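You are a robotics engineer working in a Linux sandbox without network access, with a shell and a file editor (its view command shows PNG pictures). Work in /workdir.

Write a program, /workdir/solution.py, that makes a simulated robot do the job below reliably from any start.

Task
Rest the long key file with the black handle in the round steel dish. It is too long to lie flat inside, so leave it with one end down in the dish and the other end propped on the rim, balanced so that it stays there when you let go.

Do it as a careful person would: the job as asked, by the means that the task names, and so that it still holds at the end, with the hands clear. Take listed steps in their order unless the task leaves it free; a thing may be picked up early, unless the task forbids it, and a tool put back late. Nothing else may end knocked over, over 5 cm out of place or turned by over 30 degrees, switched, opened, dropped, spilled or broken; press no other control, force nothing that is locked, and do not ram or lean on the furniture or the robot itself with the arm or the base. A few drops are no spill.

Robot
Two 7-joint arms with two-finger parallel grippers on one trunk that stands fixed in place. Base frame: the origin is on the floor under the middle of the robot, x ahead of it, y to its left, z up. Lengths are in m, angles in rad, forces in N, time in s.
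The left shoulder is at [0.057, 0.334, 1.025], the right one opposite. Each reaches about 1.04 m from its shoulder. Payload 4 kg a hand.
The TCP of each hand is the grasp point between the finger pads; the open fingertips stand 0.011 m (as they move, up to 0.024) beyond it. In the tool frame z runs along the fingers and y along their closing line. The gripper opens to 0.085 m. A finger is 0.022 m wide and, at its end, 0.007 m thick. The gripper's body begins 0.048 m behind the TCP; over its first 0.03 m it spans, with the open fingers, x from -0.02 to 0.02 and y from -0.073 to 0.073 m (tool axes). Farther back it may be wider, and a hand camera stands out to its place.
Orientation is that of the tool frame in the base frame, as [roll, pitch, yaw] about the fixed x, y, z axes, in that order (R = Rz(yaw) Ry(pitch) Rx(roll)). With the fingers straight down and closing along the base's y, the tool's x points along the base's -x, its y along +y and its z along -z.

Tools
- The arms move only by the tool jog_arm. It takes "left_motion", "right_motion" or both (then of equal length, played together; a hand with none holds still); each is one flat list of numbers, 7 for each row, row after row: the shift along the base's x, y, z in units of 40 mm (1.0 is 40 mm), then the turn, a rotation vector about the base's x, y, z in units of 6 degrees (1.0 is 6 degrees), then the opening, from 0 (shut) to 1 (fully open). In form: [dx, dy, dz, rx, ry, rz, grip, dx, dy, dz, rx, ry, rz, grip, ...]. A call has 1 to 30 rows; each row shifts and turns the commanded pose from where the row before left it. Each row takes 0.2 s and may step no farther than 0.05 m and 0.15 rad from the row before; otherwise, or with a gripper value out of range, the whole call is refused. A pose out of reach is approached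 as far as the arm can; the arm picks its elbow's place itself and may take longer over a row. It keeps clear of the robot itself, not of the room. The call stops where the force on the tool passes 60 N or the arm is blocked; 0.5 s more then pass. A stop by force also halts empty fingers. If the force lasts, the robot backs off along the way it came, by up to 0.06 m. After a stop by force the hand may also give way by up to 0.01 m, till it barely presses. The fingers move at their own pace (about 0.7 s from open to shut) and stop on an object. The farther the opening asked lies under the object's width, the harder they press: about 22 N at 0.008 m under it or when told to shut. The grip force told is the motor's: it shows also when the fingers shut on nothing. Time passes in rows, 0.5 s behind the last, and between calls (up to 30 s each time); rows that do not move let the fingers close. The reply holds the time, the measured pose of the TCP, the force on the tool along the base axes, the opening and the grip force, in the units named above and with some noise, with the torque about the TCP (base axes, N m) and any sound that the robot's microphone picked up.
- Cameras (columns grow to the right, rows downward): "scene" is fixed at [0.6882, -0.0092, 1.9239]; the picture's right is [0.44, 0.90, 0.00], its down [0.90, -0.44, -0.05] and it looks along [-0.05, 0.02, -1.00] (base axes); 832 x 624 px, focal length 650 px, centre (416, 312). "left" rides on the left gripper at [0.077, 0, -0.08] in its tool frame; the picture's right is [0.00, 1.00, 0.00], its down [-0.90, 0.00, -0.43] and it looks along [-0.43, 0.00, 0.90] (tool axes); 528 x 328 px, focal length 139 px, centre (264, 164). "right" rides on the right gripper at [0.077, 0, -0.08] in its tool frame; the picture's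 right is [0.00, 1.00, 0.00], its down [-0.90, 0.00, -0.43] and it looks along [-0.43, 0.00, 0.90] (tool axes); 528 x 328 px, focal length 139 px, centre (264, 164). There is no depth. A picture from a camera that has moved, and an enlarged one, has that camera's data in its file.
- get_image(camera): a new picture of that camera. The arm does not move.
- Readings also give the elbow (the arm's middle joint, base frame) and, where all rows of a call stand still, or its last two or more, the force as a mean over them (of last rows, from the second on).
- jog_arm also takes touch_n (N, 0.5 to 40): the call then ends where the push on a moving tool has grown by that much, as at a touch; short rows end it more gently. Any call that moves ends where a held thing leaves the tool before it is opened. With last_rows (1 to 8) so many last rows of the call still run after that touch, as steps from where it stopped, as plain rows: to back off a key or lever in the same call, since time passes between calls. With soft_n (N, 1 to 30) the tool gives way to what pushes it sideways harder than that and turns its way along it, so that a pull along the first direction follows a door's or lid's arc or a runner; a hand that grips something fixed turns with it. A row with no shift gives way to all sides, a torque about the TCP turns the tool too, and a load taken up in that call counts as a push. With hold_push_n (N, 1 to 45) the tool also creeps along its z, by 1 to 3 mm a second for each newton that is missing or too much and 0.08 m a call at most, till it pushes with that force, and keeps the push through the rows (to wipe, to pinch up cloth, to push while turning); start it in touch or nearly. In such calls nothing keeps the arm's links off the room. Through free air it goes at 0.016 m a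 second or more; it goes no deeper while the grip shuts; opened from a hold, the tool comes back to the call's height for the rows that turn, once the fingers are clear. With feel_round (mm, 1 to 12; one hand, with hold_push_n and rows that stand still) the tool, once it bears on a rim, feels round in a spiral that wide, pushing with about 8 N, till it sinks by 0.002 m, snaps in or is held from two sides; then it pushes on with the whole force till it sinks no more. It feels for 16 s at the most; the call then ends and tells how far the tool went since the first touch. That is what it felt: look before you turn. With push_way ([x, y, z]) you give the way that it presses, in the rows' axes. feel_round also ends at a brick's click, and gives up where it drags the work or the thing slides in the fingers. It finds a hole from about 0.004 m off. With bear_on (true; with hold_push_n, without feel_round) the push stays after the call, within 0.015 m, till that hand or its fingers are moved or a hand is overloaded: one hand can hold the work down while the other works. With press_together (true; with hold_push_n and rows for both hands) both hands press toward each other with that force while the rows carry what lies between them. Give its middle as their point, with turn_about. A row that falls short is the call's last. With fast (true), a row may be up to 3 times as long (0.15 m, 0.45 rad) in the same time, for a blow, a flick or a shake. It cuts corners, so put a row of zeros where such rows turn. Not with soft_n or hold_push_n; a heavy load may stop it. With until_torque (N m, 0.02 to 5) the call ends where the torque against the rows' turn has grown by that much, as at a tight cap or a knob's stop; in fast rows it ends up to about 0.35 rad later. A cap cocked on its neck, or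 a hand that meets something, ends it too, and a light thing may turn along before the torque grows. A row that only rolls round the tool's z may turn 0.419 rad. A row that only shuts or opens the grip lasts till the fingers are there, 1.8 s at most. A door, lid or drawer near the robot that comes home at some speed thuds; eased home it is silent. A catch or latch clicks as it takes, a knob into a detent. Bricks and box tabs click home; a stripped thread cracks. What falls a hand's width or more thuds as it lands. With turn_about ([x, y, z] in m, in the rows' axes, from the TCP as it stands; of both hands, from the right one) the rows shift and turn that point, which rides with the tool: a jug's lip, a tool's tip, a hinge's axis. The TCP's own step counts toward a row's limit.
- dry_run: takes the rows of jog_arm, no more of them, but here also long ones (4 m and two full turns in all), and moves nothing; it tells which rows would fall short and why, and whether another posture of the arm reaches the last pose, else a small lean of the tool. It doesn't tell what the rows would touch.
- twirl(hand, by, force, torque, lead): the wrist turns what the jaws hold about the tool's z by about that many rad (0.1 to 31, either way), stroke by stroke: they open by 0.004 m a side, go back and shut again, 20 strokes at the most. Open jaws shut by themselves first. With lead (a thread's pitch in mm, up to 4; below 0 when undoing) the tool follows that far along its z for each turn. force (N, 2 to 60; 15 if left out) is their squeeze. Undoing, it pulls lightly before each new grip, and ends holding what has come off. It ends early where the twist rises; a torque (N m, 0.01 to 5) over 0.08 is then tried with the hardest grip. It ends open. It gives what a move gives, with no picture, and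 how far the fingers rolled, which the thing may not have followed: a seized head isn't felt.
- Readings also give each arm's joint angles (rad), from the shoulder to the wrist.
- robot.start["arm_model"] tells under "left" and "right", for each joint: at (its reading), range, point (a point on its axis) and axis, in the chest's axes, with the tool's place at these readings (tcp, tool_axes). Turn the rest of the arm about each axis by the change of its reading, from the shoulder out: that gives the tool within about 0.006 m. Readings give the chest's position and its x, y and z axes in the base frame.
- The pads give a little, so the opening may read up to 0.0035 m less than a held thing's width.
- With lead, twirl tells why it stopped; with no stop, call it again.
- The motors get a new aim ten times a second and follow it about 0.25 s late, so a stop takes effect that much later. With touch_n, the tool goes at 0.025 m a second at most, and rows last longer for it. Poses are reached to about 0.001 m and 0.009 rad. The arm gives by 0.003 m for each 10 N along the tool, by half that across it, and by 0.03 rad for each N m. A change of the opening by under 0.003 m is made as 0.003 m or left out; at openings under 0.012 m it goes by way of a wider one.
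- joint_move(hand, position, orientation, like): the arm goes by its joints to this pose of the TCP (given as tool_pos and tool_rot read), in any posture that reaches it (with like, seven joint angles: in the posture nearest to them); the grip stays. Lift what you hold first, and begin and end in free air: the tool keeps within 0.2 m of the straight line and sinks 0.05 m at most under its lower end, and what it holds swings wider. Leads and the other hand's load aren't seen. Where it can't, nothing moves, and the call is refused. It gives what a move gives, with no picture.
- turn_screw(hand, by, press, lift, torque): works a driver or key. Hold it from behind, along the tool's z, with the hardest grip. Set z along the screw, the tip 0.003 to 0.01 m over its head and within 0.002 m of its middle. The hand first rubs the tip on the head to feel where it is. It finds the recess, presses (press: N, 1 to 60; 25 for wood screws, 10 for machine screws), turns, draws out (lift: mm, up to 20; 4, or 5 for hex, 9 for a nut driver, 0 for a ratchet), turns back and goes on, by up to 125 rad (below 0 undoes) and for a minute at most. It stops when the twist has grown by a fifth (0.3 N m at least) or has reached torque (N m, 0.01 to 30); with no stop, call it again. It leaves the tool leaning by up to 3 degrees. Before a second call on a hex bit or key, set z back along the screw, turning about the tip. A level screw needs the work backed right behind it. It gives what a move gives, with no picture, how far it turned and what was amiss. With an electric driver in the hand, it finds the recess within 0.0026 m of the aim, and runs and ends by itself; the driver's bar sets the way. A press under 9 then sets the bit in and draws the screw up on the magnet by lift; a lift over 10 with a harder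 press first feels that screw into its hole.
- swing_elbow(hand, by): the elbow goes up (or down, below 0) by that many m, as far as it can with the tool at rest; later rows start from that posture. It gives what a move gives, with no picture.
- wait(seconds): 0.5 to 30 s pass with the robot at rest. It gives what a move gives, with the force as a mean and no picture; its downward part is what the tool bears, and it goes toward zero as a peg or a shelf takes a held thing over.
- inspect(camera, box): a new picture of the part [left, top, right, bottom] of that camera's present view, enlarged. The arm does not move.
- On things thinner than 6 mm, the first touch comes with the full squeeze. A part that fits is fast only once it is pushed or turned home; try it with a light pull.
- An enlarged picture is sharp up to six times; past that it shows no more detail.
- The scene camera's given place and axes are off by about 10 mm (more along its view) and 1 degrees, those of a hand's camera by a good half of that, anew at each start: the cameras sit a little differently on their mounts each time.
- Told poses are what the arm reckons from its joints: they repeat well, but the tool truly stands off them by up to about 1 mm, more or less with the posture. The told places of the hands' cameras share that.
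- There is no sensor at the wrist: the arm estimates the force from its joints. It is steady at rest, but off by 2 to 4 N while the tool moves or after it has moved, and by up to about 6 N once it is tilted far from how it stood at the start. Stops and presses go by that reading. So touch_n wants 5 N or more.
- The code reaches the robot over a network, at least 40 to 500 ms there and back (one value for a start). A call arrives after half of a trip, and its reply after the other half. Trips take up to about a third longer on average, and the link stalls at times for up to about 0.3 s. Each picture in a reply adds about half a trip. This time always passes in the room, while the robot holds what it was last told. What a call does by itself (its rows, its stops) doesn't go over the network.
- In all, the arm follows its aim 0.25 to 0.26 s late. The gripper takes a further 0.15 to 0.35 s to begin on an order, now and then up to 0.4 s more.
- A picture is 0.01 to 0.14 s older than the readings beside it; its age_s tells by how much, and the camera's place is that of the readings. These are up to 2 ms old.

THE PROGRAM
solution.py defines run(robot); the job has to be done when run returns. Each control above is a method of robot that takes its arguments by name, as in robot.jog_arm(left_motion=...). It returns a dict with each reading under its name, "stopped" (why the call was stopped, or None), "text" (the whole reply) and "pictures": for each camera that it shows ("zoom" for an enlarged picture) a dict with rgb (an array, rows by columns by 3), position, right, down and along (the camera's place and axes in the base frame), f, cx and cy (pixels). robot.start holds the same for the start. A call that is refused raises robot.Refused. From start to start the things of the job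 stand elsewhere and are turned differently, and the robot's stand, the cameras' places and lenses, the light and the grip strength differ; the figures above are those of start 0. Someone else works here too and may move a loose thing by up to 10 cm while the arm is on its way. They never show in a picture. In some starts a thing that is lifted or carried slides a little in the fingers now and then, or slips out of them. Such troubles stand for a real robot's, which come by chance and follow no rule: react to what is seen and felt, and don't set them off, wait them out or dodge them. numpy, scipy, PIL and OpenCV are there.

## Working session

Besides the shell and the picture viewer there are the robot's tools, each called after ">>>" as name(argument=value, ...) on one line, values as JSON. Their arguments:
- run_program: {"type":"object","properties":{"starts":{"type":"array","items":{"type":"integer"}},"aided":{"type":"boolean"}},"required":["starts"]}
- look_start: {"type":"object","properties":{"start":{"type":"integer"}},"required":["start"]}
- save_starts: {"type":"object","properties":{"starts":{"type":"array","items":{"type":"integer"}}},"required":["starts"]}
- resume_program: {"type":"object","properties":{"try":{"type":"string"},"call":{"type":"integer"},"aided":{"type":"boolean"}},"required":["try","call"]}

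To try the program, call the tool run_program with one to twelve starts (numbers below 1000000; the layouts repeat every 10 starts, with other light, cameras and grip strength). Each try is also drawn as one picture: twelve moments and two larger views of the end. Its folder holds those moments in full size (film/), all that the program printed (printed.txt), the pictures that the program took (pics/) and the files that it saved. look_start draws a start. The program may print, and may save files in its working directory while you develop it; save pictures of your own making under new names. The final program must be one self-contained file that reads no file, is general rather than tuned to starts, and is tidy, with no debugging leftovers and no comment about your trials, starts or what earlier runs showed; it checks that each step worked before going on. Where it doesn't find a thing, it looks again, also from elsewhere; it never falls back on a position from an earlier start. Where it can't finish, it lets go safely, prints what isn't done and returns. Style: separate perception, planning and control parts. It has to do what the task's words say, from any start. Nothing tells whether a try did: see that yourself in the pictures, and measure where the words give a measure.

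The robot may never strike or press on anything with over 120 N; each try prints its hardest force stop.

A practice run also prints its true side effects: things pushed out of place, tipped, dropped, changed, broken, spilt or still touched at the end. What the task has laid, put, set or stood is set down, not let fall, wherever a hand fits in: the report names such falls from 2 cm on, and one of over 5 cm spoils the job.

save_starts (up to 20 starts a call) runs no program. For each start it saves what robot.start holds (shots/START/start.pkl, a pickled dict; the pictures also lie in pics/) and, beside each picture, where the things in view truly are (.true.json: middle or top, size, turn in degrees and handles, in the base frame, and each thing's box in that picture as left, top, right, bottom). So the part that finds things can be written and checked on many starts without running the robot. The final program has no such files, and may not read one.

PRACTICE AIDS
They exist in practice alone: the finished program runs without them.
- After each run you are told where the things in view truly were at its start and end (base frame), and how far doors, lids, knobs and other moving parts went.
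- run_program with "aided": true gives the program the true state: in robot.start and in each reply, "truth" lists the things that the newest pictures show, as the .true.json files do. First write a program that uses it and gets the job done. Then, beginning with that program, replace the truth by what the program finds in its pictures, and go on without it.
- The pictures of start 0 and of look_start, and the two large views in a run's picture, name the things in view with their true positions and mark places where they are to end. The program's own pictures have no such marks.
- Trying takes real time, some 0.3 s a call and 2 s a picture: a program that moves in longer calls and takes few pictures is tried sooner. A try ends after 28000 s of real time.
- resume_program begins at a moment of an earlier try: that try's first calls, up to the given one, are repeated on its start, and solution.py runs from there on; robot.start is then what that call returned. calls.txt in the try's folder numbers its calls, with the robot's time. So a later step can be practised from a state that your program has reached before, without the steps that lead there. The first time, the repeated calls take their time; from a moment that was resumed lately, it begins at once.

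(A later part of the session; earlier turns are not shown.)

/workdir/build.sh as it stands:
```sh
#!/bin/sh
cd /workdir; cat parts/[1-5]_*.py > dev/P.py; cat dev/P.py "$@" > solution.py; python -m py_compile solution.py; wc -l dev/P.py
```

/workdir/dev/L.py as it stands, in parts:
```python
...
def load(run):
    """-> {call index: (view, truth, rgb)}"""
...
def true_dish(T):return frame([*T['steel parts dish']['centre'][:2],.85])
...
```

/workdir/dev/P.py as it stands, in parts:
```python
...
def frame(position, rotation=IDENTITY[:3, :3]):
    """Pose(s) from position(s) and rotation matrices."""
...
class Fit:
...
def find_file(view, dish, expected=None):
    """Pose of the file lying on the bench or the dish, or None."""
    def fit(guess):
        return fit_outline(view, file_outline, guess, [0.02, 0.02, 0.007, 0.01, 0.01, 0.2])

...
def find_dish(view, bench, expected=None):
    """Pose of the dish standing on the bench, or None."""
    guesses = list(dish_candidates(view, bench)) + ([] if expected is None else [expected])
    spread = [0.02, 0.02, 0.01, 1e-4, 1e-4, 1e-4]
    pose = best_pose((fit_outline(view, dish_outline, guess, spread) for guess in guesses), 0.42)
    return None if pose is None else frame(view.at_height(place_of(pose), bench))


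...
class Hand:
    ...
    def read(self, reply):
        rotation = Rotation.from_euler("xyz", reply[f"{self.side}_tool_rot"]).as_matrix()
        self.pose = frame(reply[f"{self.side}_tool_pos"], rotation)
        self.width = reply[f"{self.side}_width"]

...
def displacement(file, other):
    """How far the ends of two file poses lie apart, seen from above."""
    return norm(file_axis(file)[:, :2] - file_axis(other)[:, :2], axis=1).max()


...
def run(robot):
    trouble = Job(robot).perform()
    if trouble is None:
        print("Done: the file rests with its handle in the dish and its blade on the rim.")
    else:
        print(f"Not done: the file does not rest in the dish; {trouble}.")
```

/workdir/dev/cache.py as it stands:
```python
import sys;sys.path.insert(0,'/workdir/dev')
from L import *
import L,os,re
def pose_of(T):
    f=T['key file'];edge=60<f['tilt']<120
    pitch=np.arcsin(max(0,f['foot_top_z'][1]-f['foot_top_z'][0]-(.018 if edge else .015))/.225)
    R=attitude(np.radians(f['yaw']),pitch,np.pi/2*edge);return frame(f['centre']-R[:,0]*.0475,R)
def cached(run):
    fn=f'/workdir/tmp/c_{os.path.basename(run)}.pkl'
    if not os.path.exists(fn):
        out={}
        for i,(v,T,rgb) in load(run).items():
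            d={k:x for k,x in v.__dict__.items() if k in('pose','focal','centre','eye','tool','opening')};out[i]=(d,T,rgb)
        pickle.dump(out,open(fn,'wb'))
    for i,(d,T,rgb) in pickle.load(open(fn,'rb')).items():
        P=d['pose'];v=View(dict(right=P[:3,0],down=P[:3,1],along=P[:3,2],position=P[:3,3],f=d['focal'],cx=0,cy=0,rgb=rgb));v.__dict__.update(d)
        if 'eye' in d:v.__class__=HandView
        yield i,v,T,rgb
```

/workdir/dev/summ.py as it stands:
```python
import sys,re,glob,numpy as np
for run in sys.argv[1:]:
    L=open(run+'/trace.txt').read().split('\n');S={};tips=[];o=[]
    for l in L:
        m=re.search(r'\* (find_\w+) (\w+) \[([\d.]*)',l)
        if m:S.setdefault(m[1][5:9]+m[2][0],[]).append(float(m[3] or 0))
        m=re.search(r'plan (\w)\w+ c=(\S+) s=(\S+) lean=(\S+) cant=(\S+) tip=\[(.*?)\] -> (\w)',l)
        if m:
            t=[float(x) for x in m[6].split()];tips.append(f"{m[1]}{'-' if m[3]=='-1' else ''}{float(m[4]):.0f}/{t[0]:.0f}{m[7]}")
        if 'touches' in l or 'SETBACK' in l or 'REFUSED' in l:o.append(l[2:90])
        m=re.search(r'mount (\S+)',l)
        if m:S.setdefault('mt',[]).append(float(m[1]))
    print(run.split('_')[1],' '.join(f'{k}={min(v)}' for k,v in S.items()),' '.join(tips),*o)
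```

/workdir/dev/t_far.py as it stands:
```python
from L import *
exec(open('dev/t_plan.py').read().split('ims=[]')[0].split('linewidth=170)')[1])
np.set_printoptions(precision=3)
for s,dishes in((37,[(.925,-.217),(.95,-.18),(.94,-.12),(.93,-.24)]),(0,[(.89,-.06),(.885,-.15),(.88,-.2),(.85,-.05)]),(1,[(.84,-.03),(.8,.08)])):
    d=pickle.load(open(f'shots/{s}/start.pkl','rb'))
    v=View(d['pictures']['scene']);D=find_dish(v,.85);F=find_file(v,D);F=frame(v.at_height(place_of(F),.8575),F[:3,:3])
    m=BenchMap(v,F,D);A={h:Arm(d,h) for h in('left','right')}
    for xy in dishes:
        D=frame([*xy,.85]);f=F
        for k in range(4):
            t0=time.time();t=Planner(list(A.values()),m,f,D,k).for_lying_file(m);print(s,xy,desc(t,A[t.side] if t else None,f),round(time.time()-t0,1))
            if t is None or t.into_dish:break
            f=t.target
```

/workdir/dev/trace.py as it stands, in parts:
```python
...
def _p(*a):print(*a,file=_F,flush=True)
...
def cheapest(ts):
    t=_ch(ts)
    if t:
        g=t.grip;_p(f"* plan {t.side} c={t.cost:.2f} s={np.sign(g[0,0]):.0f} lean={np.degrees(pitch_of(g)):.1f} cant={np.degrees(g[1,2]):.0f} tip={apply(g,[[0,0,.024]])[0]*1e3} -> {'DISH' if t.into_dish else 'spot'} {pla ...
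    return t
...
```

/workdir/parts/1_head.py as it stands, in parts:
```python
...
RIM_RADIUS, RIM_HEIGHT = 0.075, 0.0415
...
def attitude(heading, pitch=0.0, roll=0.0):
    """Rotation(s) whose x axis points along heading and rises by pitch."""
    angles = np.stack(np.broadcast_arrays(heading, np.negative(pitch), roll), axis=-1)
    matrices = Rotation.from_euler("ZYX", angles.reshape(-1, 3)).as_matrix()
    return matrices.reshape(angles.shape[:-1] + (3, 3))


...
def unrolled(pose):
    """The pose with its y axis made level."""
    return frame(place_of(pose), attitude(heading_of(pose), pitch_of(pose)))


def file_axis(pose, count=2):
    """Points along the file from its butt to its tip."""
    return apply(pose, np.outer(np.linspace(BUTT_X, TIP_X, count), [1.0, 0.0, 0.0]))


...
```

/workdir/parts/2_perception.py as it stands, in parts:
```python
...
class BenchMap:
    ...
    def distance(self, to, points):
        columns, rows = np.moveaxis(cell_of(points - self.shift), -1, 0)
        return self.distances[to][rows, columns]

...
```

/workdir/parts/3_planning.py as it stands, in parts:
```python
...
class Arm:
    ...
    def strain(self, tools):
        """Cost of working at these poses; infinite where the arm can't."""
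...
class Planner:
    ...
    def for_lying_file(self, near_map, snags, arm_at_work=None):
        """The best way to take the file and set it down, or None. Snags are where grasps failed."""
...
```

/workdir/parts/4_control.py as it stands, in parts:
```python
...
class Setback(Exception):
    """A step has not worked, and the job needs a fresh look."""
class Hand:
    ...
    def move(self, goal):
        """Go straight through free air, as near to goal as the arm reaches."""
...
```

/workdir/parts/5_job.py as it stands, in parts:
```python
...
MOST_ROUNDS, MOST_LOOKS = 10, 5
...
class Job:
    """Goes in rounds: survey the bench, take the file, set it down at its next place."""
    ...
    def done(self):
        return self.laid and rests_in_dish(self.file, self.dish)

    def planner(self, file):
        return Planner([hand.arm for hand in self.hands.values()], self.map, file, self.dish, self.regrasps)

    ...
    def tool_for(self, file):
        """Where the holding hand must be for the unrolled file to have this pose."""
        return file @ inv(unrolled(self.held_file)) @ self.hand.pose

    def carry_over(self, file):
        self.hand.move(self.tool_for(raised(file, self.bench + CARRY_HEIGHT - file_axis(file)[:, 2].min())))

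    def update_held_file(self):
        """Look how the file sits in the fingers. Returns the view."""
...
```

```bash
cd /workdir && python - <<'E'
import sys;sys.path.insert(0,'dev');from sub import sub
sub(2,'least_seen=0.6):','hidden_weight=0.25):',
'''    An outline loses support when a smaller share of it than least_seen is in sight.
''','''    hidden_weight is how much a hidden part of the outline counts against the fit.
''',
'matched / max(visible.sum(), least_seen * len(points))','matched / np.where(visible, 1.0, hidden_weight).sum()',
'spread, 0.007, 0.3)','spread, 0.007, 0.1)',
'share of the visible outline','share of the outline')
import pickle
print(pickle.load(open('runs/011_start29/log.pkl','rb'))[98][2]['text'][:400])
E
./build.sh; cat > dev/t_all.py <<'E'
"""replay all hand views: full finders with a displaced expectation"""
import sys;sys.path.insert(0,'/workdir/dev')
from cache import *
import P
from multiprocessing import Pool
cv2.setNumThreads(1)
bp=P.best_pose;S=[]
def b(f,l):
    f=sorted(f,reverse=True);S[:]=f;return bp(f,l)
P.best_pose=b
def job(run):
    out=[];rng=np.random.default_rng(1);tr=open(run+'/trace.txt').read()
    for i,v,T,rgb in cached(run):
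        if not isinstance(v,HandView) or 'key file' not in T:continue
        if 'steel parts dish' in T:d=true_dish(T)
        else:d=frame([2,2,.85])
        p=pose_of(T)
        if f'\n{i} * find_dish' in tr and 'steel parts dish' in T and T['steel parts dish']['tilt']<2:
            r=P.find_dish(v,.85,frame([*rng.normal(0,.004,2),0])@d)
            good=[f.support for f in S if norm(f.pose[:2,3]-d[:2,3])<.012];bad=[f.support for f in S if norm(f.pose[:2,3]-d[:2,3])>=.012]
            out.append(('dish',run[5:],i,max(good,default=0),max(bad,default=0),99 if r is None else norm(r[:2,3]-d[:2,3])*1e3))
        if f'\n{i} * find_file' in tr:
            r=P.find_file(v,d,frame([*rng.normal(0,.006,2),0])@p)
            out.append(('file',run[5:],i,S[0].support,0,999 if r is None else displacement(r,p)*1e3))
    return out
if __name__=='__main__':
    R=sum(Pool(2).map(job,sys.argv[1:]),[])
    for k in('dish','file'):
        A=[r for r in R if r[0]==k];a=np.array([r[3:] for r in A]);print(k,len(a),'good',np.percentile(a[:,0]*100,[0,2,10,50]),'bad',np.percentile(a[:,1]*100,[50,90,100]),'err',np.percentile(a[:,2],[50,90,100]))
        for r in A:
            if r[5]>6 or r[3]<(.5 if k=='dish' else .75) or r[4]>.35:print('  ',*r[1:3],np.round(r[3:],2).tolist())
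E
time OMP_NUM_THREADS=1 python dev/t_all.py runs/009* runs/01[01]*
```

```text
t: 215.3
left_tool_pos: [0.3296, 0.6512, 1.1649]
left_tool_rot: [-3.138, -0.001, 0.874]
left_wrist_force: [-0.5, 0.0, 0.6]
left_torque: [-0.01, -0.08, -0.12]
left_width: 0.0851
left_grip_force: 0.0
left_joint angles: [-0.82, 0.257, 0.077, 1.178, -0.017, 1.705, 0.019]
left_elbow: [0.1288, 0.4122, 1.432]
right_tool_pos: [0.5913, -0.2192, 0.9707]
right_tool_rot: [-3.124, -0.478, -2.596]
right_wrist_f
1153 dev/P.py
dish 109 good [23.4 60.2 66.8 78. ] bad [ 0.   0.  13.4] err [ 1.   1.7 99. ]
   009_start7 50 [0.42, 0.0, 1.61]
   011_start23 51 [0.23, 0.0, 99.0]
file 152 good [35.3 81.2 87.5 96.6] bad [0. 0. 0.] err [  1.4   2.5 999. ]
   011_start29 97 [0.35, 0.0, 999.0]
real	1m51.819s
user	3m5.732s
sys	0m2.498s
```

```bash
cd /workdir && python - <<'E'
import pickle,numpy as np
L=pickle.load(open('runs/011_start29/log.pkl','rb'))
for i in (94,95,98):print(np.round(L[i][1]['right_motion'][-7:],2),L[i][2]['text'].split('right_joint')[1][:90],'|',L[i][2]['text'].split('chest axes')[1][55:400])
m=L[0][2]['arm_model']['right'];print(m['range'])
E
```

```text
[-0.24  0.01 -0.   -0.03  0.02 -0.87  0.4 ]  angles: [0.377, 1.075, 0.272, 0.438, 0.098, 2.002, -2.365]
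right_elbow: [0.4069, -0.199,  | 
[-0.01  0.01 -0.   -0.    0.   -0.06  0.4 ]  angles: [0.323, 1.044, 0.183, 0.499, 0.021, 2.053, -2.779]
right_elbow: [0.4071, -0.22, 1 | 
[0.   0.   0.49 0.   0.   0.   1.  ]  angles: [0.323, 1.038, 0.183, 0.51, 0.023, 2.047, -2.779]
right_elbow: [0.4059, -0.2201,  | 
[[-3.05433, 3.05433], [-2.19911, 2.19911], [-3.05433, 3.05433], [0.03491, 2.53073], [-3.05433, 3.05433], [-2.04204, 2.04204], [-3.05433, 3.05433]]
```

```bash
cd /workdir && python - <<'E'
import sys;sys.path.insert(0,'dev');from sub import sub
sub(5,'''    def poise(self):
        """Bring the best hand to just above the handle. Returns its grip, or None if all is done."""
        transfer = self.planner(self.file).for_lying_file(self.map, self.snags)
        for _ in range(MOST_LOOKS):
            if transfer is None:
                raise Setback("the file or the dish is out of reach")
''','''    def plan_pickup(self, near_map):
        transfer = self.planner(self.file).for_lying_file(near_map, self.snags, self.hand and self.hand.arm)
        if transfer is None:
            raise Setback("the file or the dish is out of reach")
        return transfer

    def poise(self):
        """Bring the best hand to just above the file. Returns its grip, or None if all is done."""
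        near_map = self.map
        for _ in range(MOST_LOOKS):
            transfer = self.plan_pickup(near_map)
''',
'''            transfer = self.planner(self.file).for_lying_file(near_map, self.snags, hand.arm)
            if error > 0.05 or transfer is None or transfer.side != hand.side:
''','''            transfer = self.plan_pickup(near_map)
            if error > 0.05 or transfer.side != hand.side:
''')
E
sed -i 's/ cant={np.degrees(g\[1,2\]):.0f}//' dev/trace.py; sed -i 's/ cant=(\\S+)/()/' dev/summ.py
cat > dev/inject2.py <<'E'


# ---- staged mishaps (development only): drop the file right beside the dish ----
def _stage(job):
    return int(abs(job.robot.start['left_tool_pos'][0])*1e4+.5)+int(job.robot.start['pictures']['scene']['rgb'][:9].sum())
_deliver=Job.deliver;_N=[0]
def _dl(s,dish_allowed=True):
    rng=np.random.default_rng(_stage(s)+_N[0]);h=s.hand
    if dish_allowed and _N[0]<1:
        s.carry_over(unrolled(s.held_file));s.update_held_file()
        for _ in range(2000):
            a=rng.uniform(-np.pi,np.pi);st=rng.uniform(-.06,.04);gap=rng.uniform(.012,.022)
            tg=s.dish@frame([0,0,0],attitude(a))@frame([-st,rng.choice([-1,1])*(RIM_RADIUS+gap),.052]);ln=file_axis(tg,9)
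            if s.map.distance('edge',ln[:5]).min()>.05 and s.map.distance('tall',ln).min()>.04 and s.map.distance('things',ln).min()>.015 and h.arm.strain(s.tool_for(tg))<.6:
                _N[0]+=1;s.carry_over(tg);h.move(s.tool_for(tg));_p('* STAGED DROP',st,gap,np.degrees(a))
                s.robot.jog_arm(**{h.side+'_motion':[0,0,0,0,0,0,.33]*3+[0]*21});break
    return _deliver(s,dish_allowed)
Job.deliver=_dl
E
./build.sh dev/trace.py dev/inject2.py; OMP_NUM_THREADS=1 timeout 500 python dev/t_far.py 2>&1 | tail -12 | cut -c1-200
```

```text
1158 dev/P.py
Traceback (most recent call last):
  File "/workdir/dev/t_far.py", line 11, in <module>
    t0=time.time();t=Planner(list(A.values()),m,f,D,k).for_lying_file(m);print(s,xy,desc(t,A[t.side] if t else None,f),round(time.time()-t0,1))
                     ~~~~~~~~~~~~~~~~~~~~~~~~~~~~~~~~~~~~~~~~~~~~~~~~^^^
TypeError: Planner.for_lying_file() missing 1 required positional argument: 'snags'
```

>>> run_program(starts=[29,21,23,28,35,36,40,47], aided=true)

```text
start 29: the program ran to its end; ended at 163 s after 74 calls; force stops 0; side effects: none; picture: runs/012_start29/film.png
truly, at the start (base frame, m): key file middle [0.723, 0.175, 0.857], turned 42.0 degrees; steel parts dish middle [0.691, -0.142, 0.871], turned -62.0 degrees
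truly, at the end (base frame, m): key file middle [0.741, -0.129, 0.89], turned 15.0 degrees; steel parts dish middle [0.691, -0.142, 0.871], turned -62.0 degrees
truly, parts that move: main bench cells drawer slides from 0 (shut) to 320 (open) mm: 0 at the start, 0 to 0 on the way, 0 at the end; main bench picks drawer slides from 0 (shut) to 320 (open) mm: 0 at the start, 0 to 0 on the way, 0 at the end; practice cylinder plug turns from 0 (shut) to 90 (open) degrees: 0 at the start, 0 to 0 on the way, 0 at the end; ignition plug turns from 0 (shut) to 90 (open) degrees: 0 at the start, 0 to 0 on the way, 0 at the end
Setback: the file has slipped out of the fingers.
Done: the file rests with its handle in the dish and its blade on the rim.

start 21: the program ran to its end; ended at 192 s after 78 calls; force stops 0; side effects: none; picture: runs/012_start21/film.png
truly, at the start (base frame, m): key file middle [0.624, 0.425, 0.857], turned 103.0 degrees; steel parts dish middle [0.739, 0.002, 0.871], turned 5.0 degrees
truly, at the end (base frame, m): key file middle [0.771, -0.038, 0.89], turned -52.0 degrees; steel parts dish middle [0.739, 0.002, 0.871], turned 5.0 degrees
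truly, parts that move: main bench cells drawer slides from 0 (shut) to 320 (open) mm: 0 at the start, 0 to 0 on the way, 0 at the end; rekeyable cylinder plug turns from 0 (shut) to 90 (open) degrees: 0 at the start, 0 to 0 on the way, 0 at the end; rekey set button slides from 0 (shut) to 3 (open) mm: -0 at the start, -0 to -0 on the way, -0 at the end; tweezers arm turns from 0 (shut) to 3 (open) degrees: -0 at the start, -0 to -0 on the way, -0 at the end; main bench car blanks drawer slides from 0 (shut) to 320 (open) mm: 0 at the start, 0 to 0 on the way, 0 at the end; main bench picks drawer slides from 0 (shut) to 320 (open) mm: 0 at the start, 0 to 0 on the way, 0 at the end
Setback: the file has slipped out of the fingers.
Done: the file rests with its handle in the dish and its blade on the rim.

start 23: the program ran to its end; ended at 120 s after 52 calls; force stops 0; side effects: none; picture: runs/012_start23/film.png
truly, at the start (base frame, m): key file middle [0.63, 0.253, 0.857], turned 107.0 degrees; steel parts dish middle [0.672, -0.127, 0.871], turned 110.0 degrees
truly, at the end (base frame, m): key file middle [0.695, -0.248, 0.894], turned -75.0 degrees; steel parts dish middle [0.68, -0.198, 0.871], turned 108.0 degrees
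truly, parts that move: main bench cells drawer slides from 0 (shut) to 320 (open) mm: 0 at the start, 0 to 0 on the way, 0 at the end; main bench picks drawer slides from 0 (shut) to 320 (open) mm: 0 at the start, 0 to 0 on the way, 0 at the end; rekeyable cylinder plug turns from 0 (shut) to 90 (open) degrees: 0 at the start, 0 to 0 on the way, 0 at the end; rekey set button slides from 0 (shut) to 3 (open) mm: -0 at the start, -0 to -0 on the way, -0 at the end; practice cylinder plug turns from 0 (shut) to 90 (open) degrees: 0 at the start, 0 to 0 on the way, 0 at the end
Setback: the file has slipped out of the fingers.
Done: the file rests with its handle in the dish and its blade on the rim.

start 28: the program ran to its end; ended at 180 s after 74 calls; force stops 0; side effects: none; picture: runs/012_start28/film.png
truly, at the start (base frame, m): key file middle [0.559, 0.116, 0.857], turned 102.0 degrees; steel parts dish middle [0.776, -0.148, 0.871], turned 26.0 degrees
truly, at the end (base frame, m): key file middle [0.825, -0.168, 0.891], turned -22.0 degrees; steel parts dish middle [0.776, -0.148, 0.871], turned 26.0 degrees
truly, parts that move: main bench picks drawer slides from 0 (shut) to 320 (open) mm: 0 at the start, 0 to 0 on the way, 0 at the end; main bench cells drawer slides from 0 (shut) to 320 (open) mm: 0 at the start, 0 to 0 on the way, 0 at the end
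Setback: the file has slipped out of the fingers.
Done: the file rests with its handle in the dish and its blade on the rim.

start 35: the program ran to its end; ended at 162 s after 74 calls; force stops 0; side effects: none; picture: runs/012_start35/film.png
truly, at the start (base frame, m): key file middle [0.712, 0.287, 0.857], turned 38.0 degrees; steel parts dish middle [0.708, -0.33, 0.871], turned -167.0 degrees
truly, at the end (base frame, m): key file middle [0.724, -0.345, 0.89], turned -30.0 degrees; steel parts dish middle [0.679, -0.319, 0.871], turned -167.0 degrees
truly, parts that move: main bench cells drawer slides from 0 (shut) to 320 (open) mm: 0 at the start, 0 to 0 on the way, 0 at the end; main bench picks drawer slides from 0 (shut) to 320 (open) mm: 0 at the start, 0 to 0 on the way, 0 at the end
Setback: the file has slipped out of the fingers.
Done: the file rests with its handle in the dish and its blade on the rim.

start 36: the program ran to its end; ended at 175 s after 77 calls; force stops 0; side effects: none; picture: runs/012_start36/film.png
truly, at the start (base frame, m): key file middle [0.668, 0.021, 0.857], turned -69.0 degrees; steel parts dish middle [0.631, -0.349, 0.871], turned 152.0 degrees
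truly, at the end (base frame, m): key file middle [0.677, -0.375, 0.89], turned -30.0 degrees; steel parts dish middle [0.631, -0.349, 0.871], turned 152.0 degrees
truly, parts that move: main bench cells drawer slides from 0 (shut) to 320 (open) mm: 0 at the start, 0 to 0 on the way, 0 at the end; main bench picks drawer slides from 0 (shut) to 320 (open) mm: 0 at the start, 0 to 0 on the way, 0 at the end; practice cylinder plug turns from 0 (shut) to 90 (open) degrees: 0 at the start, 0 to 0 on the way, 0 at the end
Setback: the file has slipped out of the fingers.
Done: the file rests with its handle in the dish and its blade on the rim.

start 40: the program ran to its end; ended at 192 s after 78 calls; force stops 0; side effects: none; picture: runs/012_start40/film.png
truly, at the start (base frame, m): key file middle [0.735, 0.3, 0.857], turned 92.0 degrees; steel parts dish middle [0.846, -0.142, 0.871], turned -50.0 degrees; main bench picks drawer middle [0.677, -0.156, 0.74], slid to 0.0 (shut 0.0, open 0.32)
truly, at the end (base frame, m): key file middle [0.872, -0.099, 0.89], turned 60.0 degrees; steel parts dish middle [0.846, -0.142, 0.871], turned -50.0 degrees
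truly, parts that move: main bench picks drawer slides from 0 (shut) to 320 (open) mm: 0 at the start, 0 to 0 on the way, 0 at the end; main bench cells drawer slides from 0 (shut) to 320 (open) mm: 0 at the start, 0 to 0 on the way, 0 at the end; rekeyable cylinder plug turns from 0 (shut) to 90 (open) degrees: 0 at the start, 0 to 0 on the way, 0 at the end; rekey set button slides from 0 (shut) to 3 (open) mm: -0 at the start, -0 to -0 on the way, -0 at the end; practice cylinder plug turns from 0 (shut) to 90 (open) degrees: 0 at the start, 0 to 0 on the way, 0 at the end; ignition plug turns from 0 (shut) to 90 (open) degrees: 0 at the start, 0 to 0 on the way, 0 at the end
Setback: the file has slipped out of the fingers.
Done: the file rests with its handle in the dish and its blade on the rim.

start 47: the program ran to its end; ended at 222 s after 100 calls; force stops 0; side effects: none; picture: runs/012_start47/film.png
truly, at the start (base frame, m): key file middle [0.747, 0.22, 0.857], turned 178.0 degrees; steel parts dish middle [0.85, -0.178, 0.871], turned -130.0 degrees
truly, at the end (base frame, m): key file middle [0.897, -0.158, 0.89], turned 23.0 degrees; steel parts dish middle [0.85, -0.178, 0.871], turned -129.0 degrees
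truly, parts that move: main bench cells drawer slides from 0 (shut) to 320 (open) mm: 0 at the start, 0 to 0 on the way, 0 at the end; tweezers arm turns from 0 (shut) to 3 (open) degrees: -0 at the start, -0 to -0 on the way, -0 at the end; main bench picks drawer slides from 0 (shut) to 320 (open) mm: 0 at the start, 0 to 0 on the way, 0 at the end; ignition plug turns from 0 (shut) to 90 (open) degrees: 0 at the start, 0 to 0 on the way, 0 at the end
Setback: the file has slipped out of the fingers.
Done: the file rests with its handle in the dish and its blade on the rim.
```

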